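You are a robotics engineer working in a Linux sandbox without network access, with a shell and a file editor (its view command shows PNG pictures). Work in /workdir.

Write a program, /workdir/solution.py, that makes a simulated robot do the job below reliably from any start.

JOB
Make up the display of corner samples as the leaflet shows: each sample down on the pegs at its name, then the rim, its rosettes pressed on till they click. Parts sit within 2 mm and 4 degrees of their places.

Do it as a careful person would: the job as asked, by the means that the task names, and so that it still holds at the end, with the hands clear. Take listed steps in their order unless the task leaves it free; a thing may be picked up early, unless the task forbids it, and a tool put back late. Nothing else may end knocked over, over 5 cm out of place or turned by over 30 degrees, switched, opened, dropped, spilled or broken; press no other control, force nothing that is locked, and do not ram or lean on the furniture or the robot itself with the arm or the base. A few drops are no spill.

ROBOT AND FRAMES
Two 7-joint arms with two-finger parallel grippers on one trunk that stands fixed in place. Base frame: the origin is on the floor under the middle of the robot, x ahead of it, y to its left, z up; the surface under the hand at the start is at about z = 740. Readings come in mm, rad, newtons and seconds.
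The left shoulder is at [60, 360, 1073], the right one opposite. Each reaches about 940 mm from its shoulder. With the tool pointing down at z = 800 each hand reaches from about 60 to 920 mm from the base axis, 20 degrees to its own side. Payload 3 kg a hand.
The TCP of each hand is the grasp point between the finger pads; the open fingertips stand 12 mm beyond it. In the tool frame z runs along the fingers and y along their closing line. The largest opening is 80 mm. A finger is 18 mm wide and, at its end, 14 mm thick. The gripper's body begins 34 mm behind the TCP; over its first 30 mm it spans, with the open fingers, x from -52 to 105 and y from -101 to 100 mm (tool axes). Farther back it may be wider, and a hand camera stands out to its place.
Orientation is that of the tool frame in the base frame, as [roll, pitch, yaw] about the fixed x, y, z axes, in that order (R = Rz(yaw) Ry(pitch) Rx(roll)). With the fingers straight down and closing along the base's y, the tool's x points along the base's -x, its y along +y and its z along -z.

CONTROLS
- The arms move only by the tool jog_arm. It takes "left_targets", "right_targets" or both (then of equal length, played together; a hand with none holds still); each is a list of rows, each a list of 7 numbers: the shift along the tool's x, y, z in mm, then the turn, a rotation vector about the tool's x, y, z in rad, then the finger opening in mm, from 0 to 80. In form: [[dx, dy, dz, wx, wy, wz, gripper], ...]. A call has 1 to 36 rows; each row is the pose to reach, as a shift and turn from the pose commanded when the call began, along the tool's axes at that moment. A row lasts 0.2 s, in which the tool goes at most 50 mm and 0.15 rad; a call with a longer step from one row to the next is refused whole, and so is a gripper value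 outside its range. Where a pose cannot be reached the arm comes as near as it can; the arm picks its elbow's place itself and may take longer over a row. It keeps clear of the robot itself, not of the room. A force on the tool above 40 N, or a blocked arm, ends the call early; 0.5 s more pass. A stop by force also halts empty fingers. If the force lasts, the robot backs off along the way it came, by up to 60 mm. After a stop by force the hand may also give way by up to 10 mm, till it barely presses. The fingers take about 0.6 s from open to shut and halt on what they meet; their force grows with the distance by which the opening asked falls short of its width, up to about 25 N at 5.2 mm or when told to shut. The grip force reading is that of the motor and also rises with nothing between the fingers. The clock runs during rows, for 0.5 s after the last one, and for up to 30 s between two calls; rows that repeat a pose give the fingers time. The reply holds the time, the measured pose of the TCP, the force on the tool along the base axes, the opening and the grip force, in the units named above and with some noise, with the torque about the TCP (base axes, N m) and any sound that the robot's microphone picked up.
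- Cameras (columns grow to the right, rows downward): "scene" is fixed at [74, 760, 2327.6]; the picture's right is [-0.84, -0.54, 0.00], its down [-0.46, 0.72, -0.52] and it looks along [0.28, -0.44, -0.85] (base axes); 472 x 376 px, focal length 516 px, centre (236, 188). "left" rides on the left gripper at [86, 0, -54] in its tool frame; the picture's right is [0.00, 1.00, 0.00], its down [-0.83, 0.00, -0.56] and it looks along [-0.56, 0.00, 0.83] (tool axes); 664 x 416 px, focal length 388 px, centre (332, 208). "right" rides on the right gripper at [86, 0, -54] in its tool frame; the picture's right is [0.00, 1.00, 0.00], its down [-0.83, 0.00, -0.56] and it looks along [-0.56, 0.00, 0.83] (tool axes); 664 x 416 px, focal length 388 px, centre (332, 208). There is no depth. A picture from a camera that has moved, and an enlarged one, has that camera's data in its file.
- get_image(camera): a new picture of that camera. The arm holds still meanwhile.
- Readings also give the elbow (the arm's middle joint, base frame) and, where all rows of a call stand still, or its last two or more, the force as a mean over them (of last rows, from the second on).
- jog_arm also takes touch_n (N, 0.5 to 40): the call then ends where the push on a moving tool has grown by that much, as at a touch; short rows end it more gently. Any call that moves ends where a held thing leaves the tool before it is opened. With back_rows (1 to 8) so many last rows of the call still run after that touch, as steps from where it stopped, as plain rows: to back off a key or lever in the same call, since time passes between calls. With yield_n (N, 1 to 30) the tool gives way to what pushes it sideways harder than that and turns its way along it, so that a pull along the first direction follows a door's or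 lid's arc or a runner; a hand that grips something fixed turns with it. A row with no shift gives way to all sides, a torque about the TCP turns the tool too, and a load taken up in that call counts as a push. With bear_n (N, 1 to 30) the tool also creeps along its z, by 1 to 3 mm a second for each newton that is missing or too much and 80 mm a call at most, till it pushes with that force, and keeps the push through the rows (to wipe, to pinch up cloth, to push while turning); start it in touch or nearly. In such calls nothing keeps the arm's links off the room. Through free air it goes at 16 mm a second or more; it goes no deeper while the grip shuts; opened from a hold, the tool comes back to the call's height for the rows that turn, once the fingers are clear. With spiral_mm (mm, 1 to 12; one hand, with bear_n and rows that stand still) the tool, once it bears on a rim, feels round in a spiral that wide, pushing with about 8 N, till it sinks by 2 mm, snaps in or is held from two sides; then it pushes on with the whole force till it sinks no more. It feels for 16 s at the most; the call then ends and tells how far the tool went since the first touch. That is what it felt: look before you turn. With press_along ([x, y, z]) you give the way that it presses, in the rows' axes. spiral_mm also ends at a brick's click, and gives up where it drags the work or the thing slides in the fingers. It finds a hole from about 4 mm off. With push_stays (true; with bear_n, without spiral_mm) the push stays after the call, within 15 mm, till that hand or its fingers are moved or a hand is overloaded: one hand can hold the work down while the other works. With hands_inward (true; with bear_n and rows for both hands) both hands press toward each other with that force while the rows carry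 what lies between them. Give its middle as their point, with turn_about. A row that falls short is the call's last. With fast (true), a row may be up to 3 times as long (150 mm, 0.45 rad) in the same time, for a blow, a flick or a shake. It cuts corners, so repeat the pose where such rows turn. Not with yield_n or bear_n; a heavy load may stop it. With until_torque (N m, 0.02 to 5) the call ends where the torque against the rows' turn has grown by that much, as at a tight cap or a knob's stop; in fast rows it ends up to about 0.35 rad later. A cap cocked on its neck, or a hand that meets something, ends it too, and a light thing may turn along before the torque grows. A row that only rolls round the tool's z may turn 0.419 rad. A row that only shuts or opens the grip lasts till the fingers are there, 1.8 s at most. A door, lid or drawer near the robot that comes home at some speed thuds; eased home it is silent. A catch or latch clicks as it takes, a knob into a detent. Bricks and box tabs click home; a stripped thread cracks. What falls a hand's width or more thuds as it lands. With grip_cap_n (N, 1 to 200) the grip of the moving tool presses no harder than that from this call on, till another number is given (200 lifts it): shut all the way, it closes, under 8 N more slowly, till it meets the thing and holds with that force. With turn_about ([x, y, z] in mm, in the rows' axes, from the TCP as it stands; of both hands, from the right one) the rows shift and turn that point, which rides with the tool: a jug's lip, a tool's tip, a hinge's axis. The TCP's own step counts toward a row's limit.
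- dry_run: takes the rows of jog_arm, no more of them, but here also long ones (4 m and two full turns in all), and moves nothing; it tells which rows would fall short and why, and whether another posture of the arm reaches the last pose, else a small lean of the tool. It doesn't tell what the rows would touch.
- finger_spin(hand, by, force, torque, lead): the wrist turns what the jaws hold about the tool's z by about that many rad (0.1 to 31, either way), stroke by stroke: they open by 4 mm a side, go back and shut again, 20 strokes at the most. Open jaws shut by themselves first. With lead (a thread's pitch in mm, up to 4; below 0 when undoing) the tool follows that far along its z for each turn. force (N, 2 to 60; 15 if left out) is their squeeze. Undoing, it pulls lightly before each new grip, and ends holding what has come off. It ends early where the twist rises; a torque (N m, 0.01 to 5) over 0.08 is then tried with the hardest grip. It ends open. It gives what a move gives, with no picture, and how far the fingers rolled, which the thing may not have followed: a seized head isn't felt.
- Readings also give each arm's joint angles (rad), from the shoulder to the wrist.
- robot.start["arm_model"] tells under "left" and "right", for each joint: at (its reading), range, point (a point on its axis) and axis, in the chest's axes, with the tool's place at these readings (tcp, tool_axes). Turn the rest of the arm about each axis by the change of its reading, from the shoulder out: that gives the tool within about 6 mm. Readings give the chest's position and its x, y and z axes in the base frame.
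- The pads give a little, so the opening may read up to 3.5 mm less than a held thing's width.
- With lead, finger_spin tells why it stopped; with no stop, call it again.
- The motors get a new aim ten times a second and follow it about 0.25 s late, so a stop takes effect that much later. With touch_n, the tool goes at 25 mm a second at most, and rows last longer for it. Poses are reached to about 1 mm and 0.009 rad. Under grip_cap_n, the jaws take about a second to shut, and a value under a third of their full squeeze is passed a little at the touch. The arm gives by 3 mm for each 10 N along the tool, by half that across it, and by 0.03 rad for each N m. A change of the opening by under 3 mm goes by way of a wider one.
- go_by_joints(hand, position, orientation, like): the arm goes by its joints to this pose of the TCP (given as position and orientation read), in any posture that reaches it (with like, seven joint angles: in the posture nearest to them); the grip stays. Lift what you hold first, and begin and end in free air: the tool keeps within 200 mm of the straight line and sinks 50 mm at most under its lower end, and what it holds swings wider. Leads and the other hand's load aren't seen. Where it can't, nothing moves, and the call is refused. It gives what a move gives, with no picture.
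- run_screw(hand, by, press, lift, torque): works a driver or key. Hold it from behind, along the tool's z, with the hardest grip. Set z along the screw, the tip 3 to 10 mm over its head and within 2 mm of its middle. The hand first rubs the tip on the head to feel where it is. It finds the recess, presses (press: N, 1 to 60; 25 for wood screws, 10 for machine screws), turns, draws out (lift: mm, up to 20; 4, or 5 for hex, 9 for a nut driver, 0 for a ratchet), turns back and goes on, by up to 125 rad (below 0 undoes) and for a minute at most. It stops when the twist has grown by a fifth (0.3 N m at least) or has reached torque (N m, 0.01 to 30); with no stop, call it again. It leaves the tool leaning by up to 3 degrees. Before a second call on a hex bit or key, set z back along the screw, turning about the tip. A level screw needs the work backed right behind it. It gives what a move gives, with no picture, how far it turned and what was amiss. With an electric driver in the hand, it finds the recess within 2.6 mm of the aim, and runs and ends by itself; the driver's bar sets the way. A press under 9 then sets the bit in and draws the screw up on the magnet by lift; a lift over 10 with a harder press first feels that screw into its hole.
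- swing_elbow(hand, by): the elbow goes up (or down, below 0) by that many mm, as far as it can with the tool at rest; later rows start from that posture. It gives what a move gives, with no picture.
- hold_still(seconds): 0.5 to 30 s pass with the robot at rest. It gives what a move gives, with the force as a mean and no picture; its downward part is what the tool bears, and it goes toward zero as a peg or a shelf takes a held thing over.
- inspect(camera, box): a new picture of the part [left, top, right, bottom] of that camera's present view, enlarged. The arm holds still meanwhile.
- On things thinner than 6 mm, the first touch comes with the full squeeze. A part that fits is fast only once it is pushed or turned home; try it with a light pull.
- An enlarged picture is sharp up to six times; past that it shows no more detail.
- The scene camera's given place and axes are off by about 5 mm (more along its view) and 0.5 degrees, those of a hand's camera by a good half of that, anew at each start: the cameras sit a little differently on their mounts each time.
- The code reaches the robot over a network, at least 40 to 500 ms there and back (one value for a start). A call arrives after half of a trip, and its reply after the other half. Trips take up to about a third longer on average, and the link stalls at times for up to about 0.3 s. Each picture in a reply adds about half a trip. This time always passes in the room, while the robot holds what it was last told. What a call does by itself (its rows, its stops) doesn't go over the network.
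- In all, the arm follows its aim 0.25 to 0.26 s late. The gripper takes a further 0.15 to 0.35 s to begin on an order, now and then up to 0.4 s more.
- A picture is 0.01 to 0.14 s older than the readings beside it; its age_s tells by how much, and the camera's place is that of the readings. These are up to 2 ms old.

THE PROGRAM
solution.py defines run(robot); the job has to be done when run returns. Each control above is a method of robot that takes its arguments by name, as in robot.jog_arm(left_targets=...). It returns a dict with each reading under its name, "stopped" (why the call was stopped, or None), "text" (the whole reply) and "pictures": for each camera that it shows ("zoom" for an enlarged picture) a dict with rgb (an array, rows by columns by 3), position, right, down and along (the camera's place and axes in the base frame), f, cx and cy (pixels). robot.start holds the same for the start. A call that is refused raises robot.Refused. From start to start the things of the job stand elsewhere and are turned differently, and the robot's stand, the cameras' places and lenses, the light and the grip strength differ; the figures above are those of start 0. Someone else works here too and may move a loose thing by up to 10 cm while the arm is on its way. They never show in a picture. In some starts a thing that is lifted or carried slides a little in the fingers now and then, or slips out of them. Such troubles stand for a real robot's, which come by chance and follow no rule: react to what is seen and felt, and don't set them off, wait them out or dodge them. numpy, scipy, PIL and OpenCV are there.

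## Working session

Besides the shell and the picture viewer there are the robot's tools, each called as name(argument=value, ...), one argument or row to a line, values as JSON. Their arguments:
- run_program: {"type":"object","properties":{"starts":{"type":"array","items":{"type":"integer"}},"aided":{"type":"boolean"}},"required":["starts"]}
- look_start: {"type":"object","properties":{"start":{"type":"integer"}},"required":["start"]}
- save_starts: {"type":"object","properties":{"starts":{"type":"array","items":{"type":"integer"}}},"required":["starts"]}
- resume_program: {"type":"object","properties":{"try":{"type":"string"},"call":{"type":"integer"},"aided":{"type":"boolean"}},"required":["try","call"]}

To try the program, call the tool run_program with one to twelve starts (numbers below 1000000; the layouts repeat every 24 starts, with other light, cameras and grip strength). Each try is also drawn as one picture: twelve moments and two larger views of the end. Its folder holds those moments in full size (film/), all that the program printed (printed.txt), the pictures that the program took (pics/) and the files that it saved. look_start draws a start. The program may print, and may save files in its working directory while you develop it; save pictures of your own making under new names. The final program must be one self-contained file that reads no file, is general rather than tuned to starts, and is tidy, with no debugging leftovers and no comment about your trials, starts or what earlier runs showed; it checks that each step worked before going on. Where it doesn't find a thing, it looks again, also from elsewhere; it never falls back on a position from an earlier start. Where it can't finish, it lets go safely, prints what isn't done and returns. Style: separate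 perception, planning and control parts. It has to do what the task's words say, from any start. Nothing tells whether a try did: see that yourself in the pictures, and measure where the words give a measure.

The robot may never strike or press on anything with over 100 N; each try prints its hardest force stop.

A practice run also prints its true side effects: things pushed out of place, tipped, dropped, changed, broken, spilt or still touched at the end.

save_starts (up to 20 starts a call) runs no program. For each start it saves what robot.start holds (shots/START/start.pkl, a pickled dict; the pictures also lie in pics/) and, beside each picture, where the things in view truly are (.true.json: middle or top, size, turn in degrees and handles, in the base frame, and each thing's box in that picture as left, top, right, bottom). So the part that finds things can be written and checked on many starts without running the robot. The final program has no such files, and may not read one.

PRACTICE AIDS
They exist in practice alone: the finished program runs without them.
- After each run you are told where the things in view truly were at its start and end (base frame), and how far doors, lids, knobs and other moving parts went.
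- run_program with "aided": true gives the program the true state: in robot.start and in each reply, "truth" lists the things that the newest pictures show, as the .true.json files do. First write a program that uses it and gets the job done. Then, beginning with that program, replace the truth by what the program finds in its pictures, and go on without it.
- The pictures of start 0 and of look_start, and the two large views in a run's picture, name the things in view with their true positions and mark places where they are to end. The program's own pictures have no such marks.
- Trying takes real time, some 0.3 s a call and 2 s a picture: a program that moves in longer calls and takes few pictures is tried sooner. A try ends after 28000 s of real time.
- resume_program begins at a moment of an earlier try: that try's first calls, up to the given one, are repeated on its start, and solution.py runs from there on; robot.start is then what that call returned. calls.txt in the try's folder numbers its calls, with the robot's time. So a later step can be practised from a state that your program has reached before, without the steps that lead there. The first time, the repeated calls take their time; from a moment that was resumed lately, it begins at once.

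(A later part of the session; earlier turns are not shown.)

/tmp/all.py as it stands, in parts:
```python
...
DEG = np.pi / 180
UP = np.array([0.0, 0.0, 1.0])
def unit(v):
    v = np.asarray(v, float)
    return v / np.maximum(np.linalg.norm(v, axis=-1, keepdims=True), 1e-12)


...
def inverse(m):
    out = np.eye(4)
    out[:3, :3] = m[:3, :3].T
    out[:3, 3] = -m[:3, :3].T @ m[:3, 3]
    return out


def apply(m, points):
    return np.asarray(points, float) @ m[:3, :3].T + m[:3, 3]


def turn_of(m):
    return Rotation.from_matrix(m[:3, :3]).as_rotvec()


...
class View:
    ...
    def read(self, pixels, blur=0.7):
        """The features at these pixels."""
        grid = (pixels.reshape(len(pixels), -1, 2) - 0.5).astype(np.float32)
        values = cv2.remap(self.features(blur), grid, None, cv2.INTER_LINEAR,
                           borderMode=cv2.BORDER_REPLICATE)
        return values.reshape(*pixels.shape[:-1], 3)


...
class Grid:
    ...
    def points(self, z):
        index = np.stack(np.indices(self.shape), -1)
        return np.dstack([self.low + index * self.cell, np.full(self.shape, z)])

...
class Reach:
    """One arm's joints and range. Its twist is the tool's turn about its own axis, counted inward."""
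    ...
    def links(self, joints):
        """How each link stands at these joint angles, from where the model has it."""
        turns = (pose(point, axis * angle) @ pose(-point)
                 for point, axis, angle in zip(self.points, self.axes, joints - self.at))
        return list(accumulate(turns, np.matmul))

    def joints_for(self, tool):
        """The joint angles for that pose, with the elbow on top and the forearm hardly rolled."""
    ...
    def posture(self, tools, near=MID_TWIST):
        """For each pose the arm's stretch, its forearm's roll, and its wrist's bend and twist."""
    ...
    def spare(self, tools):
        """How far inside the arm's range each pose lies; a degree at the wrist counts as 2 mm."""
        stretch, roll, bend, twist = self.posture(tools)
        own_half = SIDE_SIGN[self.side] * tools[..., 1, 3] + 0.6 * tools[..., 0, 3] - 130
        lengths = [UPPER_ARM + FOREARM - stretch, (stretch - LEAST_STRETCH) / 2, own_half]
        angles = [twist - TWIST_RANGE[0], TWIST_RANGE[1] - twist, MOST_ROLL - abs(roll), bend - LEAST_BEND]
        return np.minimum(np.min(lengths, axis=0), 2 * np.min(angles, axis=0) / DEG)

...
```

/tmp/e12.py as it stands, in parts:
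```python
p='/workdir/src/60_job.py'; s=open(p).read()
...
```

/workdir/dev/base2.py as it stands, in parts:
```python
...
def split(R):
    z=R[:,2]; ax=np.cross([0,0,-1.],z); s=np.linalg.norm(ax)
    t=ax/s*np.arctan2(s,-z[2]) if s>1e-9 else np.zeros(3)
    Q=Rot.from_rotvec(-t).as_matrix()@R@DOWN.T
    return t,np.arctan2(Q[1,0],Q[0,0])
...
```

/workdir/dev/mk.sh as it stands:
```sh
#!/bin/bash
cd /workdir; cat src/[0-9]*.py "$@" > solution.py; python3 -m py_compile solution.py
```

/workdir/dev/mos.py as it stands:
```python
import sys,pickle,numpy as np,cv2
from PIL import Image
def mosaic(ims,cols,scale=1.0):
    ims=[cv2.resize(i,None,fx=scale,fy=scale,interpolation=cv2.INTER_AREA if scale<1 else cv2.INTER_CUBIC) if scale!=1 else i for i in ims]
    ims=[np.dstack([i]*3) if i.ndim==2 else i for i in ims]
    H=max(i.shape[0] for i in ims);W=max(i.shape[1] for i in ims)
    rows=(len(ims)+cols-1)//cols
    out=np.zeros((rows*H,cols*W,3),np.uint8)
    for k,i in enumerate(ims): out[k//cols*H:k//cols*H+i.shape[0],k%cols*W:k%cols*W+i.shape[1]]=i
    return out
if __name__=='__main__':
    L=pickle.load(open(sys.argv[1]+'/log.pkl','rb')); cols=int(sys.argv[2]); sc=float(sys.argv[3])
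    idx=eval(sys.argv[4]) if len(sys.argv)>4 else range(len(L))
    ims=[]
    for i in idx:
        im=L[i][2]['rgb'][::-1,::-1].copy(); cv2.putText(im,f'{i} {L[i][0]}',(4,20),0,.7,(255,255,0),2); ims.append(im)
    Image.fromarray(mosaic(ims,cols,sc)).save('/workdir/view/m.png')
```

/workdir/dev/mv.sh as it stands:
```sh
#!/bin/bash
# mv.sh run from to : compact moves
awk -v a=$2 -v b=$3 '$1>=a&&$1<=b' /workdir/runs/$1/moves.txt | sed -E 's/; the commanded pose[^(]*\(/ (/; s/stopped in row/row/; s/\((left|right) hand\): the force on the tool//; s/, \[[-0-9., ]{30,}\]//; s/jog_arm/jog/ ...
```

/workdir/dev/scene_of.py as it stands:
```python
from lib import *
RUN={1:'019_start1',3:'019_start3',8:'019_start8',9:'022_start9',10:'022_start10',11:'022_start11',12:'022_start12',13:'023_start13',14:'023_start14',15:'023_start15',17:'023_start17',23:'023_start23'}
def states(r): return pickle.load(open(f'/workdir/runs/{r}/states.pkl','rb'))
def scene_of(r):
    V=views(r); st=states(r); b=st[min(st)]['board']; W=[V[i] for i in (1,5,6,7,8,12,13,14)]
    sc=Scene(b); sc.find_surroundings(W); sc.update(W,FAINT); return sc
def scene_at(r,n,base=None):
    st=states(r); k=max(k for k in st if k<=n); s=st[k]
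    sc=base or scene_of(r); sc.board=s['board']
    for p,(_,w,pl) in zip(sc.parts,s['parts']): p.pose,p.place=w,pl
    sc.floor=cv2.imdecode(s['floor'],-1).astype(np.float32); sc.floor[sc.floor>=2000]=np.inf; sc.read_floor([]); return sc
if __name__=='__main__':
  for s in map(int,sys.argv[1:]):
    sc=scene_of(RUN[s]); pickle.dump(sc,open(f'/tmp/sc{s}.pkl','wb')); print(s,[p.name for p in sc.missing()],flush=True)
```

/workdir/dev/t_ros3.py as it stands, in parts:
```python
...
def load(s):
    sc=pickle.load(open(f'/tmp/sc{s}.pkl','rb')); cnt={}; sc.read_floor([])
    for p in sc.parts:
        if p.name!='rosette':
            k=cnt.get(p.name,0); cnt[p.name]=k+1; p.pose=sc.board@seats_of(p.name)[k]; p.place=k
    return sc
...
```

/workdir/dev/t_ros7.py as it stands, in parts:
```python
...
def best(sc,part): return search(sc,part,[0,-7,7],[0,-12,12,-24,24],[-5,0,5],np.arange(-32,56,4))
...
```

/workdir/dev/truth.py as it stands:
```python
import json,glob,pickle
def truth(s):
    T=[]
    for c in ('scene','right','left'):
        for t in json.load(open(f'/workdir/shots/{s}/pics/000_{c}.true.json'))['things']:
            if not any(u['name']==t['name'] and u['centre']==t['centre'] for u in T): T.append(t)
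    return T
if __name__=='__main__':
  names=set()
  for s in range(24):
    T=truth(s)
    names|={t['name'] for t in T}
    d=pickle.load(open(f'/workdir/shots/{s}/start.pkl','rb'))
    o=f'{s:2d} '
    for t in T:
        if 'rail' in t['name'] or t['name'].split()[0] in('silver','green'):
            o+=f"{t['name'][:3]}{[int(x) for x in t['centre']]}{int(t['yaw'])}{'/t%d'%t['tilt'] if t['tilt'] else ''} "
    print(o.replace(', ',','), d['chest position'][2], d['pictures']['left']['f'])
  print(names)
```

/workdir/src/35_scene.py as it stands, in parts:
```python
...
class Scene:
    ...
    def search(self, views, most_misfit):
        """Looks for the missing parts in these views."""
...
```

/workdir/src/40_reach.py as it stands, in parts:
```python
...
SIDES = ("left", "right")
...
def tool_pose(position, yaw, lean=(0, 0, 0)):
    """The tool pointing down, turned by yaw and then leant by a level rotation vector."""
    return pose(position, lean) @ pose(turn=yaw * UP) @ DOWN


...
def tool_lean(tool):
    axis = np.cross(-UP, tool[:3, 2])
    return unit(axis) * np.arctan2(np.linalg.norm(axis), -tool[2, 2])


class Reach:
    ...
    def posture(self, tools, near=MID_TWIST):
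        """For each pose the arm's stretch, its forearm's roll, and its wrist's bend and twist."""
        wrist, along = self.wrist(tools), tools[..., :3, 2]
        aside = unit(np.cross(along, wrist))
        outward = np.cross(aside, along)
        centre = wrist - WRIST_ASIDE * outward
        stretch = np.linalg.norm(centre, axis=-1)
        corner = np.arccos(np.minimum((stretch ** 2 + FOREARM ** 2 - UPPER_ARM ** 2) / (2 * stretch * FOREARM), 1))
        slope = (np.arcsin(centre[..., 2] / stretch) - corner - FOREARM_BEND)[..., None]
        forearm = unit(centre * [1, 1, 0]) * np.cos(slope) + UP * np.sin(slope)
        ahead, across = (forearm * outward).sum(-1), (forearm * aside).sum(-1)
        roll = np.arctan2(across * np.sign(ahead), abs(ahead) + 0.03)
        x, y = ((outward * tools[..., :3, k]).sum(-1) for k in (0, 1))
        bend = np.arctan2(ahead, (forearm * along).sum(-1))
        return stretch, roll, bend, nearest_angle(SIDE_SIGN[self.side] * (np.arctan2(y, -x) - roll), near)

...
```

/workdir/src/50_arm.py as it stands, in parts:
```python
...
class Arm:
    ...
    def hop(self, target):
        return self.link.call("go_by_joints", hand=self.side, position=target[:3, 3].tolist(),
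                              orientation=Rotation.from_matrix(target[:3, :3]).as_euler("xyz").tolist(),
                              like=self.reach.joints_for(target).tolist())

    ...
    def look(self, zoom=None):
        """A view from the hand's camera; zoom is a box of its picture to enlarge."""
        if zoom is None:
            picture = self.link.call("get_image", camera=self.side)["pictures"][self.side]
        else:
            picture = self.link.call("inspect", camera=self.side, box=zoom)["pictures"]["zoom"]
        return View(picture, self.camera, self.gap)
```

View /workdir/runs/042_start105/film.png

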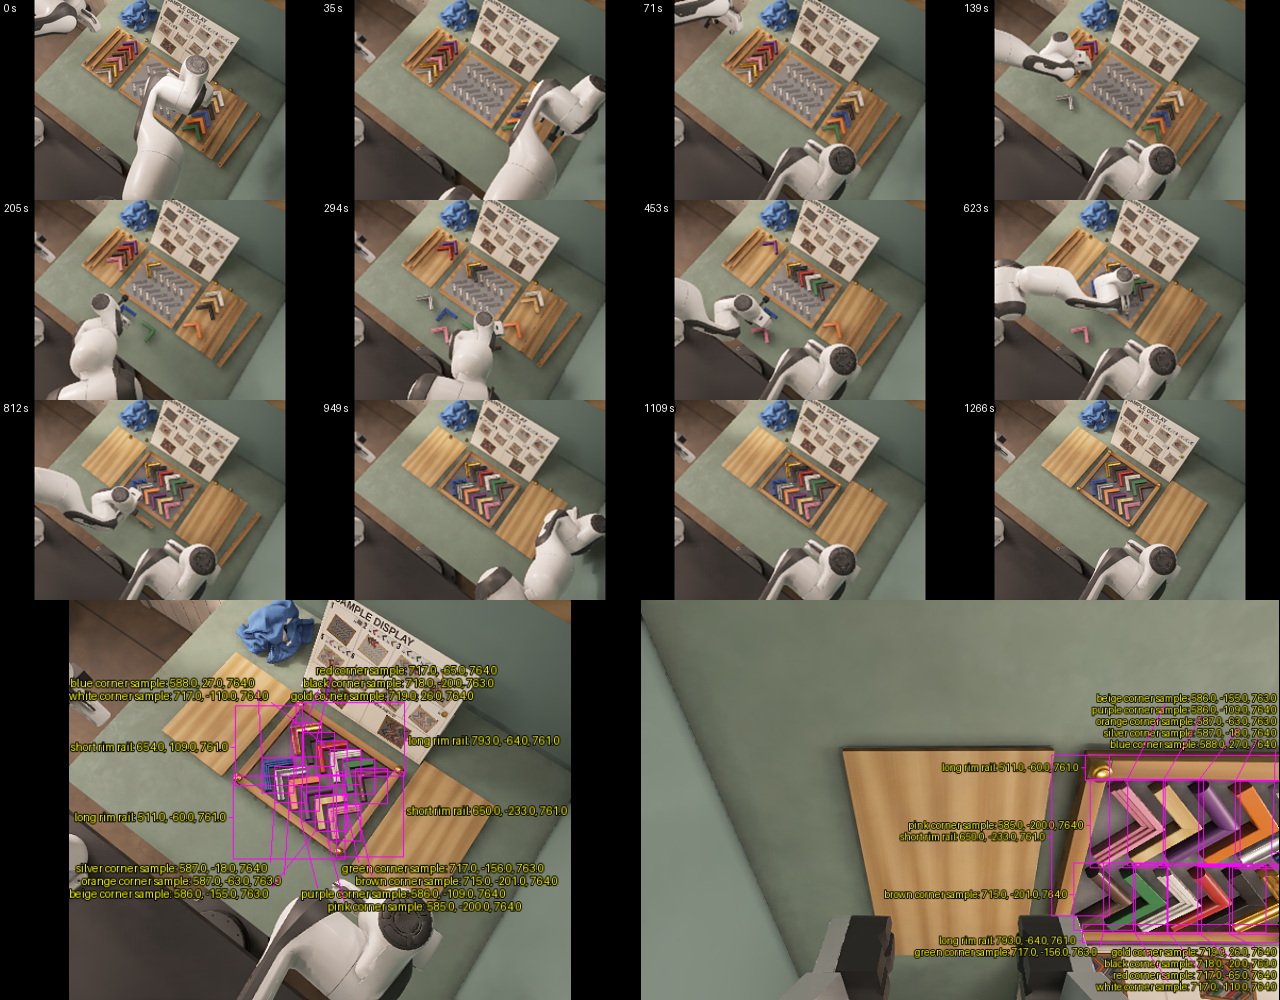

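```bash
cd /workdir && grep -n -B3 -A2 "blocked" runs/038_start24/moves.txt | sed -E 's/; the commanded pose[^(]*\(/ (/' | cut -c1-260; grep -h blocked runs/019_start*/printed.txt | cut -c1-160 | sort | uniq -c; awk '$2>900 && $2<1010' runs/042_start105/calls.txt | sed 's/ s / /; s/go_by_joints/gj/; s/jog_arm/j/; s/get_image/im/' | tr '\n' ';'
```

```text
507-654 1134.5 jog_arm None ('right', [875.5, -371.1, 814.6], [-0.035, 1.215, 0.066, 0.813, -0.134, 1.011, -2.962], [-0.5, 0.5, -0.1], 19.7) 
508-655 1137.1 jog_arm None ('right', [875.4, -370.1, 869.1], [-0.01, 1.112, 0.019, 0.859, -0.079, 1.063, -2.983], [-0.6, -0.2, -0.1], 19.7) 
509-656 1139.2 go_by_joints None ('right', [766.1, -353.9, 869.5], [-0.01, 0.67, 0.031, 1.656, -0.112, 0.71, -2.918], [-0.4, 0.2, -0.2], 19.7) 
510:657 1142.4 jog_arm stopped in row 6 (right hand): the arm was blocked ('right', [704.7, -352.3, 869.4], [-1.031, 1.002, 1.173, 1.937, -1.354, 0.888, -2.243], [-0.3, -0.4, 0.2], 19.7) 
511-658 1146.1 go_by_joints None ('right', [595.7, -342.1, 869.5], [-0.023, 0.253, 0.033, 2.435, -0.26, 0.209, -2.787], [0.8, 1.0, 0.1], 19.7) 
512:659 1148.9 jog_arm stopped in row 2 (right hand): the arm was blocked (forearm on something outside) ('right', [592.0, -342.7, 869.0], [-1.248, 0.737, 1.22, 2.335, -1.379, 0.675, -2.075], [0.2, 0.4, -0.5], 19.7) 
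513:660 1151.2 jog_arm stopped in row 5 (right hand): the arm was blocked (forearm on something outside) ('right', [543.2, -347.0, 856.3], [-1.365, 0.654, 1.21, 2.503, -1.845, 0.489, -1.703], [0.3, -0.2, -1.0], 19.7) 
514:661 1153.0 jog_arm stopped in row 2 (right hand): the arm was blocked ('right', [539.1, -344.9, 855.4], [-1.374, 0.654, 1.213, 2.515, -1.899, 0.483, -1.663], [-0.8, 0.6, -0.8], 19.7) 
515:662 1155.4 jog_arm stopped in row 2 (right hand): the arm was blocked (forearm on something outside) ('right', [532.8, -341.5, 854.1], [-1.346, 0.599, 1.182, 2.524, -1.972, 0.429, -1.571], [1.2, -0.9, -0.4], 19.7) 
516:663 1157.4 jog_arm stopped in row 4 (right hand): the arm was blocked (forearm on something outside) ('right', [512.2, -343.9, 848.0], [-1.426, 0.632, 1.225, 2.583, -2.238, 0.464, -1.377], [0.1, -0.3, 0.1], 19.7) 
517:664 1160.2 jog_arm stopped in row 2 (right hand): the arm was blocked (forearm on something outside) ('right', [504.7, -340.1, 845.9], [-1.403, 0.586, 1.218, 2.601, -2.327, 0.45, -1.274], [0.1, -0.4, 0.3], 19.7) 
518:665 1162.0 jog_arm stopped in row 3 (right hand): the arm was blocked (forearm on something outside) ('right', [490.0, -343.7, 841.7], [-1.475, 0.62, 1.255, 2.653, -2.477, 0.499, -1.185], [-0.8, 0.4, -0.7], 19.7) 
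519:666 1165.0 jog_arm stopped in row 2 (right hand): the arm was blocked (forearm on something outside) ('right', [485.8, -342.8, 839.9], [-1.454, 0.585, 1.246, 2.66, -2.539, 0.496, -1.117], [0.7, 0.4, 0.6], 19.7) 
520:667 1168.0 jog_arm stopped in row 7 (right hand): the arm was blocked ('right', [485.3, -345.1, 821.6], [-1.36, 0.592, 1.15, 2.644, -2.611, 0.52, -1.049], [0.4, 0.6, -1.0], 19.7) 
521-668 1169.3 jog_arm None ('right', [485.4, -345.0, 821.5], [-1.36, 0.592, 1.15, 2.644, -2.611, 0.522, -1.049], [0.5, -0.9, -0.5], 34.0) 
522-669 1174.1 jog_arm None ('right', [485.6, -345.0, 921.9], [-1.986, 0.281, 1.829, 2.66, -2.361, 0.19, -1.08], [0.5, 0.7, 0.6], 34.0) 
      1 Setback: the right arm was stopped: stopped in row 10 (right hand): the arm was blocked (forearm on something outside); the commanded pose is now the measured o
      1 Setback: the right arm was stopped: stopped in row 10 (right hand): the arm was blocked; the commanded pose is now the measured one.
      1 Setback: the right arm was stopped: stopped in row 12 (right hand): the arm was blocked (forearm on something outside); the commanded pose is now the measured o
      2 Setback: the right arm was stopped: stopped in row 14 (right hand): the arm was blocked; the commanded pose is now the measured one.
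      2 Setback: the right arm was stopped: stopped in row 15 (right hand): the arm was blocked (forearm on something outside); the commanded pose is now the measured o
      5 Setback: the right arm was stopped: stopped in row 2 (right hand): the arm was blocked (forearm on something outside); the commanded pose is now the measured on
      8 Setback: the right arm was stopped: stopped in row 2 (right hand): the arm was blocked; the commanded pose is now the measured one.
      1 Setback: the right arm was stopped: stopped in row 3 (right hand): the arm was blocked (forearm on something outside); the commanded pose is now the measured on
      3 Setback: the right arm was stopped: stopped in row 3 (right hand): the arm was blocked; the commanded pose is now the measured one.
      4 Setback: the right arm was stopped: stopped in row 4 (right hand): the arm was blocked (forearm on something outside); the commanded pose is now the measured on
      1 Setback: the right arm was stopped: stopped in row 5 (right hand): the arm was blocked (forearm on something outside); the commanded pose is now the measured on
      1 Setback: the right arm was stopped: stopped in row 5 (right hand): the arm was blocked; the commanded pose is now the measured one.
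      2 Setback: the right arm was stopped: stopped in row 6 (right hand): the arm was blocked (forearm on something outside); the commanded pose is now the measured on
      1 Setback: the right arm was stopped: stopped in row 7 (right hand): the arm was blocked (forearm on something outside); the commanded pose is now the measured on
      1 Setback: the right arm was stopped: stopped in row 7 (right hand): the arm was blocked; the commanded pose is now the measured one.
      5 Setback: the right arm was stopped: stopped in row 8 (right hand): the arm was blocked (forearm on something outside); the commanded pose is now the measured on
      1 Setback: the right arm was stopped: stopped in row 8 (right hand): the arm was blocked; the commanded pose is now the measured one.
      6 Setback: the right arm was stopped: stopped in row 9 (right hand): the arm was blocked (forearm on something outside); the commanded pose is now the measured on
502 900.5 j;503 901.8 j;504 903.0 j;505 905.2 j;506 906.4 j;507 908.5 j;508 911.6 gj;509 913.1 j;510 914.5 j;511 915.7 j;512 918.1 j;513 920.2 j;514 922.9 gj;515 925.1 j;516 926.3 j;517 928.7 j;518 930.8 j;519 932.6 gj;520 932.7 im;521 936.2 gj;522 936.3 im;523 940.9 gj;524 941.0 im;525 942.7 gj;526 945.5 gj;527 945.6 im;528 949.2 gj;529 950.5 gj;530 951.8 gj;531 953.0 gj;532 954.4 j;533 954.5 im;534 956.7 j;535 959.0 j;536 960.4 j;537 962.6 j;538 962.7 im;539 965.3 gj;540 966.4 gj;541 967.3 gj;542 968.3 gj;543 969.5 gj;544 970.5 gj;545 971.5 gj;546 974.0 gj;547 974.2 im;548 976.2 j;549 978.3 j;550 979.9 j;551 981.9 j;552 984.9 gj;553 986.3 j;554 987.7 j;555 990.1 j;556 992.1 j;557 995.6 gj;558 999.2 gj;559 1000.6 j;560 1002.1 j;561 1004.5 j;562 1006.5 j;563 1008.7 gj;564 1008.8 im;
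```

```bash
cd /workdir && dev/py - <<'EOF'
from lib import *
st=pickle.load(open(sorted(glob.glob('/workdir/shots/*/start.pkl'))[0],'rb'))
r=Reach('right',st)
print(r.at); print(r.points); print(r.axes); print(r.tool); print(r.limits); print(st['right_elbow'])
EOF
```

```text
[ 0.25 -0.13  0.09  2.25  0.01  1.02  0.33]
[[  60.04 -359.88 1072.9 ]
 [  60.04 -359.88 1072.9 ]
 [  21.15 -369.69 1386.3 ]
 [  98.34 -342.46 1396.8 ]
 [ 448.59 -221.22 1267.1 ]
 [ 448.59 -221.22 1267.1 ]
 [ 531.88 -192.59 1160.1 ]]
[[ 0.    0.    1.  ]
 [-0.24  0.97  0.  ]
 [-0.12 -0.03  0.99]
 [-0.33  0.94 -0.01]
 [ 0.81  0.28 -0.52]
 [-0.32  0.95  0.  ]
 [-0.   -0.   -1.  ]]
[[  -1.     -0.     -0.    531.88]
 [  -0.      1.     -0.   -192.59]
 [   0.      0.     -1.   1060.1 ]
 [   0.      0.      0.      1.  ]]
[[-2.86 -1.73 -2.86  0.1  -2.86 -0.58 -3.65]
 [ 2.86  1.73  2.86  3.04  2.86  3.12  2.08]]
[97.7, -343.7, 1396.2]
```

```bash
cd /workdir && dev/mk.sh dev/dbg.py && echo built
```

```text
built
```

run_program(
  starts=[105],
)

```text
start 105: the program ran to its end; ended at 1272 s after 712 calls; force stops 0; side effects: none; picture: runs/043_start105/film.png
truly, at the start (base frame, mm): gold corner sample middle [567.0, 226.0, 761.0], turned 133.0 degrees; black corner sample middle [679.0, -346.0, 760.0], turned 135.0 degrees; red corner sample middle [704.0, 222.0, 761.0], turned 133.0 degrees; white corner sample middle [770.0, -346.0, 761.0], turned 135.0 degrees; green corner sample middle [543.0, -346.0, 760.0], turned 135.0 degrees; brown corner sample middle [658.0, 223.0, 761.0], turned 133.0 degrees; blue corner sample middle [634.0, -346.0, 761.0], turned 135.0 degrees; silver corner sample middle [522.0, 228.0, 761.0], turned 133.0 degrees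; orange corner sample middle [588.0, -346.0, 760.0], turned 135.0 degrees; purple corner sample middle [749.0, 220.0, 761.0], turned 133.0 degrees; beige corner sample middle [725.0, -346.0, 760.0], turned 135.0 degrees; pink corner sample middle [613.0, 225.0, 761.0], turned 133.0 degrees; short rim rail middle [662.0, 318.0, 758.0], turned -2.0 degrees; long rim rail middle [680.0, -441.0, 758.0], turned 0.0 degrees; short rim rail middle [664.0, 366.0, 758.0], turned -2.0 degrees; long rim rail middle [669.0, -567.0, 747.0], turned -6.0 degrees
truly, at the end (base frame, mm): gold corner sample middle [721.0, 23.0, 764.0], turned -135.0 degrees; black corner sample middle [721.0, -22.0, 763.0], turned -135.0 degrees; red corner sample middle [720.0, -68.0, 764.0], turned -135.0 degrees; white corner sample middle [720.0, -114.0, 764.0], turned -136.0 degrees; green corner sample middle [719.0, -159.0, 763.0], turned -135.0 degrees; brown corner sample middle [719.0, -205.0, 764.0], turned -136.0 degrees; blue corner sample middle [590.0, 24.0, 764.0], turned -135.0 degrees; silver corner sample middle [590.0, -22.0, 764.0], turned -135.0 degrees; orange corner sample middle [589.0, -67.0, 763.0], turned -136.0 degrees; purple corner sample middle [588.0, -113.0, 764.0], turned -135.0 degrees; beige corner sample middle [589.0, -158.0, 763.0], turned -135.0 degrees; pink corner sample middle [588.0, -204.0, 764.0], turned -136.0 degrees; short rim rail middle [656.0, 106.0, 761.0], turned 180.0 degrees; long rim rail middle [514.0, -64.0, 761.0], turned 90.0 degrees; short rim rail middle [654.0, -237.0, 761.0], turned 180.0 degrees; long rim rail middle [796.0, -66.0, 761.0], turned 90.0 degrees
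Setback: the white sample is not where it was.
Setback: go_by_joints was refused: it found no way there; nothing moved.
Setback: go_by_joints was refused: it found no way there; nothing moved.
Setback: go_by_joints was refused: it found no way there; nothing moved.
The display is made up.
```

```bash
cd /workdir && grep -n "refused" runs/043_start105/trace.txt | cut -c1-260 | head -12; n=$(grep -n "refused" runs/043_start105/trace.txt | head -1 | cut -d: -f1); sed -n "$((n-6)),$((n+3))p" runs/043_start105/trace.txt | sed -E 's/ +/ /g' | cut -c1-200; awk '$2>60 && $2<1270' runs/042_start105/calls.txt | awk '{printf "%s", ($4=="go_by_joints")?"g":($4=="jog_arm")?"j":($4=="get_image")?"I":"z"; if ($1%50==0) printf " <%d\n",$1}'
```

```text
257:[643]    !! refused go_by_joints go_by_joints was refused: it found no way there; nothing moved {'hand': 'right', 'position': [436.0339262665641, -364.29259621381925, 939.332760265766], 'orientation': [-3.141535472312036, -0.8860993859390142, -4.6007855436
258:[651]    !! refused go_by_joints go_by_joints was refused: it found no way there; nothing moved {'hand': 'right', 'position': [485.4746011258348, -367.3489744122838, 939.2291202362364], 'orientation': [-3.1376890010743237, -0.8031091080945898, -0.009613735
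259:[651] RECOVER go_by_joints was refused: it found no way there; nothing moved
260:[652]    !! refused go_by_joints go_by_joints was refused: it found no way there; nothing moved {'hand': 'right', 'position': [411.88289851259043, -316.82935176641405, 813.700119206045], 'orientation': [-3.1415354723120363, -0.886099385939014, -2.356240498
261:[654]    !! refused go_by_joints go_by_joints was refused: it found no way there; nothing moved {'hand': 'right', 'position': [515.97429207886, -362.2429771948329, 919.8077106470838], 'orientation': [-3.040731375252931, -0.5113687861658165, -0.400963304937
262:[654] RECOVER go_by_joints was refused: it found no way there; nothing moved
263:[655]    !! refused go_by_joints go_by_joints was refused: it found no way there; nothing moved {'hand': 'right', 'position': [397.20091581793764, -226.77692601255708, 813.700119206045], 'orientation': [-3.1415354723120363, -0.886099385939014, -2.356240498
264:[656]    !! refused go_by_joints go_by_joints was refused: it found no way there; nothing moved {'hand': 'right', 'position': [515.0834096514948, -354.58141050104643, 920.1250099338371], 'orientation': [-3.039813489827272, -0.5119136080961071, -0.398152344
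265:[656] RECOVER go_by_joints was refused: it found no way there; nothing moved
266:[657]    !! refused go_by_joints go_by_joints was refused: it found no way there; nothing moved {'hand': 'right', 'position': [411.8834279235149, -321.543174938014, 813.700119206045], 'orientation': [-3.141535472312037, -0.8860993859390143, 2.3561484823369
[623] snap True [ 0. 0. -0.7] F [-6.7 2.9 15.7]
[627] sits rosette True (('[ 0.2 -0.2 -0. ] r[ 0. -0. -0.]', 0.77), 0.77, [143])
[632] refit rosette True [-0.4 0.2 1.7] r[-0.1 -0.6 12.9] q0.61 pics [144, 145]
[636] refit rosette True [-0. -0.3 0. ] r[-0. 0. 0.] q0.65 pics [146, 144, 145]
[636] MOVE rosette right [ 871.6 -391.3 746. ] y8.7 t42.9 spot [3. 0.] lean 8 open 38 off [ 0.6 -0. ] c16.1 spare4 -> None [ 439.4 -364.3 739.3] y180.0 t0.0 t 1159.5
[641] took gap 20.1 twist 177 q7 176 elbow [ 387. -375. 1102.]
[643] !! refused go_by_joints go_by_joints was refused: it found no way there; nothing moved {'hand': 'right', 'position': [436.0339262665641, -364.29259621381925, 939.332760265766], 'orientation': [-
[651] !! refused go_by_joints go_by_joints was refused: it found no way there; nothing moved {'hand': 'right', 'position': [485.4746011258348, -367.3489744122838, 939.2291202362364], 'orientation': [-
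[651] RECOVER go_by_joints was refused: it found no way there; nothing moved
[652] !! refused go_by_joints go_by_joints was refused: it found no way there; nothing moved {'hand': 'right', 'position': [411.88289851259043, -316.82935176641405, 813.700119206045], 'orientation': [
zIzgzIg <50
zIgzIggjIjjjjIgIjjjjgjIjjjjIgIjjjjIggjIjjjjIgIjjjj <100
gjIgIjjjjIgIjjjjgjjIjjjjIgIjjjjjjIggjIjjjjIgIjjjjg <150
gjIjjjjIgIjjjjggjjIjjjjIgIjjjjjjjIggjIjjjjIgIjjjjg <200
jjIjjjjIgIjjjjIgjIjjjjIgIjjjjjjIgggjIjjjjIgIjjjjjI <250
ggjIjjjjIgIjjjjjIgjIjjjjIgIjjjjjjIggjIjjjjjIgIjjjj <300
jjjjgIjjjgIjjjjjgIjjjjjjIgIgIggjIjjjjIgIjjjjjjIgIg <350
IggjIjjjjIgIjjjjjIgjIjjjjIgIjjjjjjIgIgIggIgIgIgIgI <400
gIgjIjjjjIgIjjjjjjjjgjjjjgjjjgIgIgIgIgjIjjjjIgIjjj <450
jggIgIgjIjjjjIgIjjjjjgjjjjgjjjgIgIgIgIgjIjjjjjIgIj <500
jjjjjjjgjjjjjgjjjjgIgIgIggIggggjIjjjjIggggggggIjjj <550
jgjjjjggjjjjgIgIgIgIgjIjjjjgjIzjjjjjjjIggIggIgjjIj <600
jjjggIzjjjjjjjIggIgIggjIjjjjgIzjjjjjjjIggIgIgjIjjj <650
jjggIzjjjjgIgIgjIjjjjgIzjjjjjjIgIgIggIgIg
```

```bash
cd /workdir && sed -n 644,662p runs/042_start105/calls.txt | tr '\n' ';'; echo; dev/mv.sh 043_start105 640 664; cat > solution.py <<'EOF'
def run(robot):
    s = robot.start
    print({k: v for k, v in s.items() if k.startswith("right") or k in ("stopped", "time_s")})
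    robot.get_image(camera="scene")
    robot.get_image(camera="right")
EOF
```

```text
644 1170.2 s get_image;645 1173.4 s go_by_joints;646 1174.7 s jog_arm;647 1174.8 s get_image;648 1177.5 s jog_arm;649 1179.8 s jog_arm;650 1181.2 s jog_arm;651 1183.2 s jog_arm;652 1188.6 s jog_arm;653 1192.3 s go_by_joints;654 1196.9 s go_by_joints;655 1197.1 s get_image;656 1197.3 s inspect;657 1199.0 s jog_arm;658 1201.1 s jog_arm;659 1202.6 s jog_arm;660 1204.8 s jog_arm;661 1209.6 s go_by_joints;662 1209.7 s get_image;
640 1167.3 jog ('right' [880.9 -391.4 761.0] [0.6 0.9 0.3] 20.1) 
641 1169.5 jog ('right' [880.5 -390.5 810.7] [-0.3 0.1 -0.3] 20.1) 
642 1175.0 jog ('right' [881.0 -391.8 938.4] [-0.1 -0.5 -0.1] 20.1) 
644 1177.0 gj ('right' [831.0 -388.4 938.6] [0.7 -0.1 1.2] 20.1) 
645 1178.3 gj ('right' [782.0 -385.3 938.7] [0.3 0.6 0.2] 20.1) 
646 1179.6 gj ('right' [732.4 -382.8 939.0] [-0.2 0.2 0.1] 20.1) 
647 1180.8 gj ('right' [683.8 -379.3 938.9] [0.6 -0.7 -0.1] 20.1) 
648 1182.0 gj ('right' [634.2 -376.2 939.1] [-0.6 -0.3 0.2] 20.1) 
649 1183.2 gj ('right' [584.6 -373.0 938.7] [-0.3 -0.7 -0.5] 20.1) 
650 1184.4 gj ('right' [534.9 -370.5 939.1] [0.1 0.3 0.0] 20.1) 
653 1186.6 gj ('right' [525.8 -366.2 929.8] [0.3 0.7 -0.2] 20.1) 
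658 1189.7 gj ('right' [519.3 -363.2 923.2] [-0.1 0.4 -0.5] 20.1) 
659 1191.8 gj ('right' [513.4 -361.3 916.3] [0.3 -0.2 0.2] 20.1) 
660 1193.2 gj ('right' [506.4 -358.4 910.6] [-0.2 0.2 0.3] 20.1) 
661 1194.5 gj ('right' [500.4 -356.2 903.8] [0.5 -0.6 0.3] 20.1) 
662 1195.7 gj ('right' [494.3 -353.9 897.5] [0.3 0.7 -0.5] 20.1) 
663 1196.8 gj ('right' [487.7 -351.6 891.2] [0.3 0.4 -0.2] 20.1) 
664 1197.9 gj ('right' [482.1 -349.0 884.3] [-0.6 -0.3 -0.4] 20.1) 
```

resume_program(
  try="042_start105",
  call=653,
)

```text
start 105: the program ran to its end; ended at 1193 s after 2 calls; force stops 0; side effects: sample rose3 is still touched; picture: runs/044_start105/film.png
truly, at the start (base frame, mm): gold corner sample middle [567.0, 226.0, 761.0], turned 133.0 degrees; black corner sample middle [679.0, -346.0, 760.0], turned 135.0 degrees; red corner sample middle [704.0, 222.0, 761.0], turned 133.0 degrees; white corner sample middle [770.0, -346.0, 761.0], turned 135.0 degrees; green corner sample middle [543.0, -346.0, 760.0], turned 135.0 degrees; brown corner sample middle [658.0, 223.0, 761.0], turned 133.0 degrees; blue corner sample middle [634.0, -346.0, 761.0], turned 135.0 degrees; silver corner sample middle [522.0, 228.0, 761.0], turned 133.0 degrees; orange corner sample middle [588.0, -346.0, 760.0], turned 135.0 degrees; purple corner sample middle [749.0, 220.0, 761.0], turned 133.0 degrees; beige corner sample middle [725.0, -346.0, 760.0], turned 135.0 degrees; pink corner sample middle [613.0, 225.0, 761.0], turned 133.0 degrees; short rim rail middle [662.0, 318.0, 758.0], turned -2.0 degrees; long rim rail middle [680.0, -441.0, 758.0], turned 0.0 degrees; short rim rail middle [664.0, 366.0, 758.0], turned -2.0 degrees; long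 rim rail middle [669.0, -567.0, 747.0], turned -6.0 degrees
truly, at the end (base frame, mm): gold corner sample middle [719.0, 26.0, 764.0], turned -136.0 degrees; black corner sample middle [719.0, -20.0, 763.0], turned -136.0 degrees; red corner sample middle [718.0, -65.0, 764.0], turned -136.0 degrees; white corner sample middle [718.0, -110.0, 764.0], turned -136.0 degrees; green corner sample middle [717.0, -156.0, 763.0], turned -135.0 degrees; brown corner sample middle [716.0, -201.0, 764.0], turned -136.0 degrees; blue corner sample middle [588.0, 27.0, 764.0], turned -136.0 degrees; silver corner sample middle [587.0, -18.0, 764.0], turned -136.0 degrees; orange corner sample middle [587.0, -63.0, 763.0], turned -136.0 degrees; purple corner sample middle [586.0, -109.0, 764.0], turned -136.0 degrees; beige corner sample middle [586.0, -155.0, 763.0], turned -136.0 degrees; pink corner sample middle [586.0, -200.0, 764.0], turned -136.0 degrees; short rim rail middle [654.0, 109.0, 761.0], turned 179.0 degrees; long rim rail middle [511.0, -60.0, 761.0], turned 89.0 degrees; short rim rail middle [651.0, -233.0, 761.0], turned 179.0 degrees; long rim rail middle [794.0, -64.0, 761.0], turned 89.0 degrees
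{'stopped': 'stopped (right hand): the arm was blocked (forearm on something outside); the commanded pose is now the measured one', 'time_s': 1192.3, 'right_position': [760.5, -531.4, 897.9], 'right_orientation': [3.119, -0.461, -0.415], 'right_contact_force': [0.2, 0.6, -0.7], 'right_ft_torque': [0.03, 0.04, -0.03], 'right_finger_gap': 19.7, 'right_gripper_force': 25.7, 'right_joint angles': [-0.955, 0.805, 0.81, 1.758, -1.227, 0.585, -2.169], 'right_elbow': [263.0, -544.5, 1252.0]}
```

```bash
cd /workdir && dev/mk.sh && ls runs | tail -2
```

```text
043_start105
044_start105
```

```bash
cd /workdir && awk '$1>=641&&$1<=672' runs/043_start105/moves.txt | sed -E 's/; the commanded pose[^(]*\(/ (/; s/go_by_joints/gj/; s/None //; s/,//g; s/\[[-0-9. ]+\] [0-9.]+\) *$//' | cut -c1-120 | awk 'NR<4||NR%2==0'; grep "refused go_by" runs/043_start105/trace.txt | sed -E 's/.*\{//; s/([0-9]\.[0-9]{2})[0-9]+/\1/g' | cut -c1-200 | head -4; cat > dev/t_sw.py <<'EOF'
from lib import *
st=pickle.load(open(sorted(glob.glob('/workdir/shots/*/start.pkl'))[0],'rb'))
r=Reach('right',st)
def T(p,o):
    m=np.eye(4); m[:3,:3]=Rotation.from_euler('xyz',o).as_matrix(); m[:3,3]=p; return m
def pts(q):
    l=r.links(np.array(q)); return np.array([apply(a,p) for a,p in zip(l,r.points)])[[3,4,6]].round()
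print(pts([-0.955, 0.805, 0.81, 1.758, -1.227, 0.585, -2.169]))
for t in (T([436,-364,939],[-3.1415,-.886,0]),T([485,-367,939],[-3.138,-.803,0]),T([439,-364,752],[-3.1415,-.886,0]),T([411,-317,814],[-3.1415,-.886,0])):
    q=r.joints_for(t); print(q, np.round(r.posture(t),2), r.spare(t).round(), np.abs(r.links(q)[-1]@r.tool-t).max().round(2), pts(q).tolist())
EOF
dev/py t_sw.py
```

```text
641 1169.5 jog_arm ('right' [880.5 -390.5 810.7] [-0.051 1.223 0.038 0.817 -0.075 0.962 -3.072] 
642 1175.0 jog_arm ('right' [881.0 -391.8 938.4] [-0.061 1.038 0.059 0.826 -0.084 1.14 -3.075] 
644 1177.0 gj ('right' [831.0 -388.4 938.6] [-0.059 0.723 0.033 1.408 -0.058 0.789 -3.081] 
645 1178.3 gj ('right' [782.0 -385.3 938.7] [-0.042 0.543 0.009 1.749 -0.03 0.548 -3.1] 
647 1180.8 gj ('right' [683.8 -379.3 938.9] [-0.061 0.281 0.024 2.26 -0.058 0.131 -3.086] 
649 1183.2 gj ('right' [584.6 -373.0 938.7] [-0.124 0.099 0.098 2.669 0.0 -0.265 -3.15] 
653 1186.6 gj ('right' [525.8 -366.2 929.8] [-0.054 0.0 0.145 2.831 0.333 -0.316 -3.21] 
659 1191.8 gj ('right' [513.4 -361.3 916.3] [0.037 -0.016 0.159 2.728 1.019 -0.077 -3.374] 
661 1194.5 gj ('right' [500.4 -356.2 903.8] [-0.065 -0.047 0.175 2.758 0.71 0.106 -2.71] 
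663 1196.8 gj ('right' [487.7 -351.6 891.2] [-0.119 -0.044 0.173 2.728 0.614 0.298 -2.224] 
665 1199.0 gj ('right' [475.6 -346.1 878.5] [-0.145 -0.012 0.157 2.684 0.578 0.473 -1.799] 
667 1201.2 gj ('right' [462.4 -341.2 865.8] [-0.157 0.035 0.136 2.639 0.56 0.623 -1.381] 
669 1203.4 gj ('right' [449.6 -336.3 852.0] [-0.162 0.106 0.105 2.578 0.548 0.782 -0.972] 
671 1205.6 gj ('right' [437.0 -331.2 839.4] [-0.152 0.187 0.072 2.513 0.531 0.927 -0.557] 
'hand': 'right', 'position': [436.03, -364.29, 939.33], 'orientation': [-3.14, -0.88, -4.60e-05], 'like': [-0.03, -0.02, -0.00, 3.03, -0.03, -0.57, -3.13]}
'hand': 'right', 'position': [485.47, -367.34, 939.22], 'orientation': [-3.13, -0.80, -0.00], 'like': [-0.03, -0.00, -8.80e-06, 3.01, -0.03, -0.57, -3.13]}
'hand': 'right', 'position': [411.88, -316.82, 813.70], 'orientation': [-3.14, -0.88, -2.35], 'like': [0.30, 0.41, -0.00, 2.30, -0.38, 1.26, -0.19]}
'hand': 'right', 'position': [515.97, -362.24, 919.80], 'orientation': [-3.04, -0.51, -0.40], 'like': [-0.20, -0.01, 0.00, 2.63, -1.51, -0.00, -1.45]}
[[ 263. -543. 1251.]
 [ 608. -538. 1062.]
 [ 721. -511.  987.]]
[-0.03 -0.02 -0.    3.04 -0.03 -0.58 -3.14] [175.08  -0.03  -0.91   3.14] -64.0 31.18 [[135.0, -362.0, 1391.0], [266.0, -366.0, 1021.0], [402.0, -365.0, 996.0]]
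[-0.04 -0.   -0.    3.01 -0.05 -0.58 -3.13] [221.52  -0.05  -0.67   3.14] -36.0 18.69 [[141.0, -363.0, 1389.0], [274.0, -369.0, 1020.0], [411.0, -367.0, 996.0]]
[-0.84  0.93  0.14  2.99 -0.8  -0.58  2.08] [299.87   0.42   0.87  -0.02] 47.0 187.98 [[271.0, -577.0, 1195.0], [143.0, -405.0, 866.0], [241.0, -353.0, 783.0]]
[ 0.34  0.58 -0.01  3.04  0.25 -0.58 -2.98] [232.08   1.16  -0.85   3.19] -57.0 104.53 [[288.0, -281.0, 1293.0], [193.0, -316.0, 913.0], [294.0, -316.0, 818.0]]
```

```bash
cd /workdir && cat > dev/t_sw.py <<'EOF'
from lib import *
from scene_of import states
import re,ast,os
st=pickle.load(open(sorted(glob.glob('/workdir/shots/*/start.pkl'))[0],'rb'))
r=Reach('right',st)
def pts(q):
    l=r.links(np.array(q)); return np.array([apply(a,p) for a,p in zip(l,r.points)])[[3,4,6]].round()
for run in ['038_start24']+sorted(d for d in os.listdir('/workdir/runs') if d[:3] in('040','041')):
    s=states(run)
    if not s: continue
    by=s[min(s)]['board'][1,3]; best=[]
    for line in open(f'/workdir/runs/{run}/moves.txt'):
        m=re.search(r"\('right', .*\)",line)
        if not m: continue
        q=ast.literal_eval(m[0])[2]; p=pts(q); d=p[:,1]-(by-600)
        if 'blocked' in line and len([b for b in best if b[2]])<3: print('   blocked',p.tolist(),d.round())
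        best.append((d,line.split()[0],'blocked' in line))
    if best:
        D=np.array([b[0] for b in best]); print(run,round(by),D.min(0).round(),[best[k][1] for k in D.argmin(0)])
EOF
dev/py t_sw.py; ls runs/044_start105/pics
```

```text
   blocked [[271.0, -564.0, 1216.0], [593.0, -406.0, 1057.0], [680.0, -346.0, 966.0]] [102. 260. 320.]
   blocked [[208.0, -557.0, 1288.0], [488.0, -406.0, 1058.0], [565.0, -338.0, 965.0]] [109. 260. 328.]
   blocked [[180.0, -555.0, 1306.0], [435.0, -425.0, 1037.0], [498.0, -342.0, 946.0]] [111. 241. 324.]
038_start24 -66 [102. 188. 177.] ['657', '579', '451']
040_start26 34 [166. 106. 108.] ['491', '491', '491']
040_start28 -16 [202. 139. 121.] ['582', '582', '582']
040_start29 -116 [249. 126. 116.] ['540', '533', '533']
040_start30 -66 [225. 140. 115.] ['496', '496', '496']
040_start32 -66 [229. 151. 128.] ['529', '526', '526']
040_start46 34 [166. 139. 121.] ['492', '491', '494']
040_start73 -66 [251. 193. 176.] ['465', '465', '465']
041_start34 -115 [250. 152. 117.] ['608', '603', '604']
041_start36 -116 [277. 181. 148.] ['596', '596', '596']
041_start37 -16 [189. 122. 116.] ['474', '472', '472']
041_start38 -65 [244. 179. 165.] ['503', '671', '502']
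041_start39 -66 [246. 197. 177.] ['361', '555', '561']
041_start43 34 [166. 125. 115.] ['519', '516', '516']
041_start45 -15 [188. 106.  87.] ['510', '508', '508']
041_start47 34 [161. 123. 106.] ['493', '488', '491']
041_start55 -166 [277. 149. 101.] ['541', '543', '530']
711_scene.json
711_scene.png
712_right.json
712_right.png
```

```bash
cd /workdir && cat > dev/t_ik.py <<'EOF'
from lib import *
st=pickle.load(open(sorted(glob.glob('/workdir/shots/*/start.pkl'))[0],'rb'))
rng=np.random.default_rng(1)
for side in SIDES:
    r=Reach(side,st); n=bad=0; out=[]; worst=[]
    while n<2500:
        a=rng.uniform(0,2*np.pi); lean=rng.uniform(0,62)*DEG
        t=tool_pose((rng.uniform(280,950),rng.uniform(-650,650),rng.uniform(750,1000)),rng.uniform(-np.pi,np.pi),(lean*np.cos(a),lean*np.sin(a),0))
        if r.spare(t)<3: continue
        n+=1; q=r.joints_for(t); e=inverse(r.links(q)[-1]@r.tool)@t
        err=np.linalg.norm(e[:3,3])+200*np.linalg.norm(turn_of(e))
        l=r.links(q); c=apply(l[4],r.points[4])
        if err>4 or abs(q[2])>.35 or abs(q[4])>1.25:
            bad+=1; out.append((t[:3,3].round(),(tool_lean(t)/DEG).round()[:2],round(float(r.spare(t))),np.round(r.posture(t),2),q,round(err)))
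        worst.append(c[2])
    print(side,n,bad,'lowest wrist centre',np.sort(worst)[:5])
    for o in out[:4]: print('  ',*o)
EOF
dev/py t_ik.py; python3 - <<'EOF'
p='/workdir/src/40_reach.py'; s=open(p).read()
a='''        aside = unit(np.cross(along, wrist))
'''
b='''        aside = unit(np.cross(along, wrist))
        aside *= np.copysign(1, (aside * np.cross(-UP, wrist)).sum(-1, keepdims=True))     # the forearm stays upright
'''
assert a in s; open(p,'w').write(s.replace(a,b))
EOF
echo AFTER; dev/py t_ik.py
```

```text
left 2500 36 lowest wrist centre [734.61 862.57 878.6  880.67 886.74]
   [ 625. -218.  970.] [-56.  -2.] 4 [617.05  -0.84   0.48   2.07] [ 0.71  0.73  0.02  1.45  1.33  0.66 -1.9 ] 0
   [388. 502. 793.] [ 15. -56.] 5 [241.96  -0.83   0.96   2.8 ] [-0.43 -0.26 -0.03  3.04  0.8  -0.04 -2.12] 454
   [868. 188. 751.] [-49. -33.] 15 [674.85  -0.74   0.56   0.37] [ 0.11  1.25  0.03  1.07  1.55  0.68 -0.22] 0
   [352. 624. 837.] [  7. -15.] 24 [261.42   0.67  -0.1   -1.41] [-0.54  0.12  0.01  2.74  1.32  0.03 -0.29] 1
right 2500 38 lowest wrist centre [886.03 886.41 886.48 887.35 891.57]
   [ 879. -384.  986.] [-39. -39.] 12 [629.33  -0.76   0.53  -1.41] [ 0.06  0.74 -0.02  1.39 -1.25  0.68  1.26] 0
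   [ 769. -111.  815.] [ 52. -13.] 8 [607.89   0.8    0.64   1.2 ] [ 0.2   0.9   0.02  1.5   1.38  0.82 -1.06] 0
   [ 809. -440.  836.] [ 47. -36.] 11 [609.52   0.77   0.76   3.35] [-0.27  0.89  0.02  1.49  1.42  0.92 -3.22] 0
   [ 369. -624.  783.] [ -4. -12.] 24 [298.74  -0.51  -0.14   3.01] [-0.54  0.34  0.03  2.6   1.41  0.03 -3.65] 201
AFTER
left 2500 34 lowest wrist centre [862.57 878.6  880.67 886.74 888.34]
   [ 625. -218.  970.] [-56.  -2.] 4 [617.05  -0.84   0.48   2.07] [ 0.71  0.73  0.02  1.45  1.33  0.66 -1.9 ] 0
   [868. 188. 751.] [-49. -33.] 15 [674.85  -0.74   0.56   0.37] [ 0.11  1.25  0.03  1.07  1.55  0.68 -0.22] 0
   [352. 624. 837.] [  7. -15.] 24 [261.42   0.67  -0.1   -1.41] [-0.54  0.12  0.01  2.74  1.32  0.03 -0.29] 1
   [882.  88. 969.] [ 22. -55.] 21 [668.93   0.69   0.54   1.41] [ 0.4   0.94 -0.02  1.13 -1.29  0.66 -1.55] 0
right 2500 34 lowest wrist centre [870.15 886.03 886.41 886.48 887.35]
   [ 879. -384.  986.] [-39. -39.] 12 [629.33  -0.76   0.53  -1.41] [ 0.06  0.74 -0.02  1.39 -1.25  0.68  1.26] 0
   [ 769. -111.  815.] [ 52. -13.] 8 [607.89   0.8    0.64   1.2 ] [ 0.2   0.9   0.02  1.5   1.38  0.82 -1.06] 0
   [ 809. -440.  836.] [ 47. -36.] 11 [609.52   0.77   0.76   3.35] [-0.27  0.89  0.02  1.49  1.42  0.92 -3.22] 0
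   [ 369. -624.  783.] [ -4. -12.] 24 [298.74  -0.51  -0.14   3.01] [-0.54  0.34  0.03  2.6   1.41  0.03 -3.65] 201
```

```bash
cd /workdir && cat > dev/t_ik2.py <<'EOF'
from lib import *
import re,ast,os
st=pickle.load(open(sorted(glob.glob('/workdir/shots/*/start.pkl'))[0],'rb'))
R={s:Reach(s,st) for s in SIDES}; n=0; dq=[]
for run in sorted(d for d in os.listdir('/workdir/runs') if d[:3] in('039','040','041')):
    for line in open(f'/workdir/runs/{run}/moves.txt'):
        m=re.search(r"\('(right|left)', .*\)",line)
        if not m or 'go_by' not in line: continue
        s,p,q=ast.literal_eval(m[0])[:3]; r=R[s]; t=r.links(np.array(q))[-1]@r.tool
        j=r.joints_for(t); e=np.linalg.norm((r.links(j)[-1]@r.tool-t)[:3,3]); n+=1; dq.append(abs(j-q))
        if e>5 or (r.spare(t)<-12 and int(line.split()[0])>60) or abs(q[2])>.45: print(run,line.split()[0],s,p,q,round(e),r.spare(t).round())
print(n,np.percentile(dq,[99,100],axis=0))
EOF
dev/py t_ik2.py | cut -c1-170 | tail -20
```

```text
3115 [[0.09 0.   0.08 0.   0.06 0.01 0.04]
 [0.21 0.04 0.21 0.07 0.1  0.03 0.07]]
```

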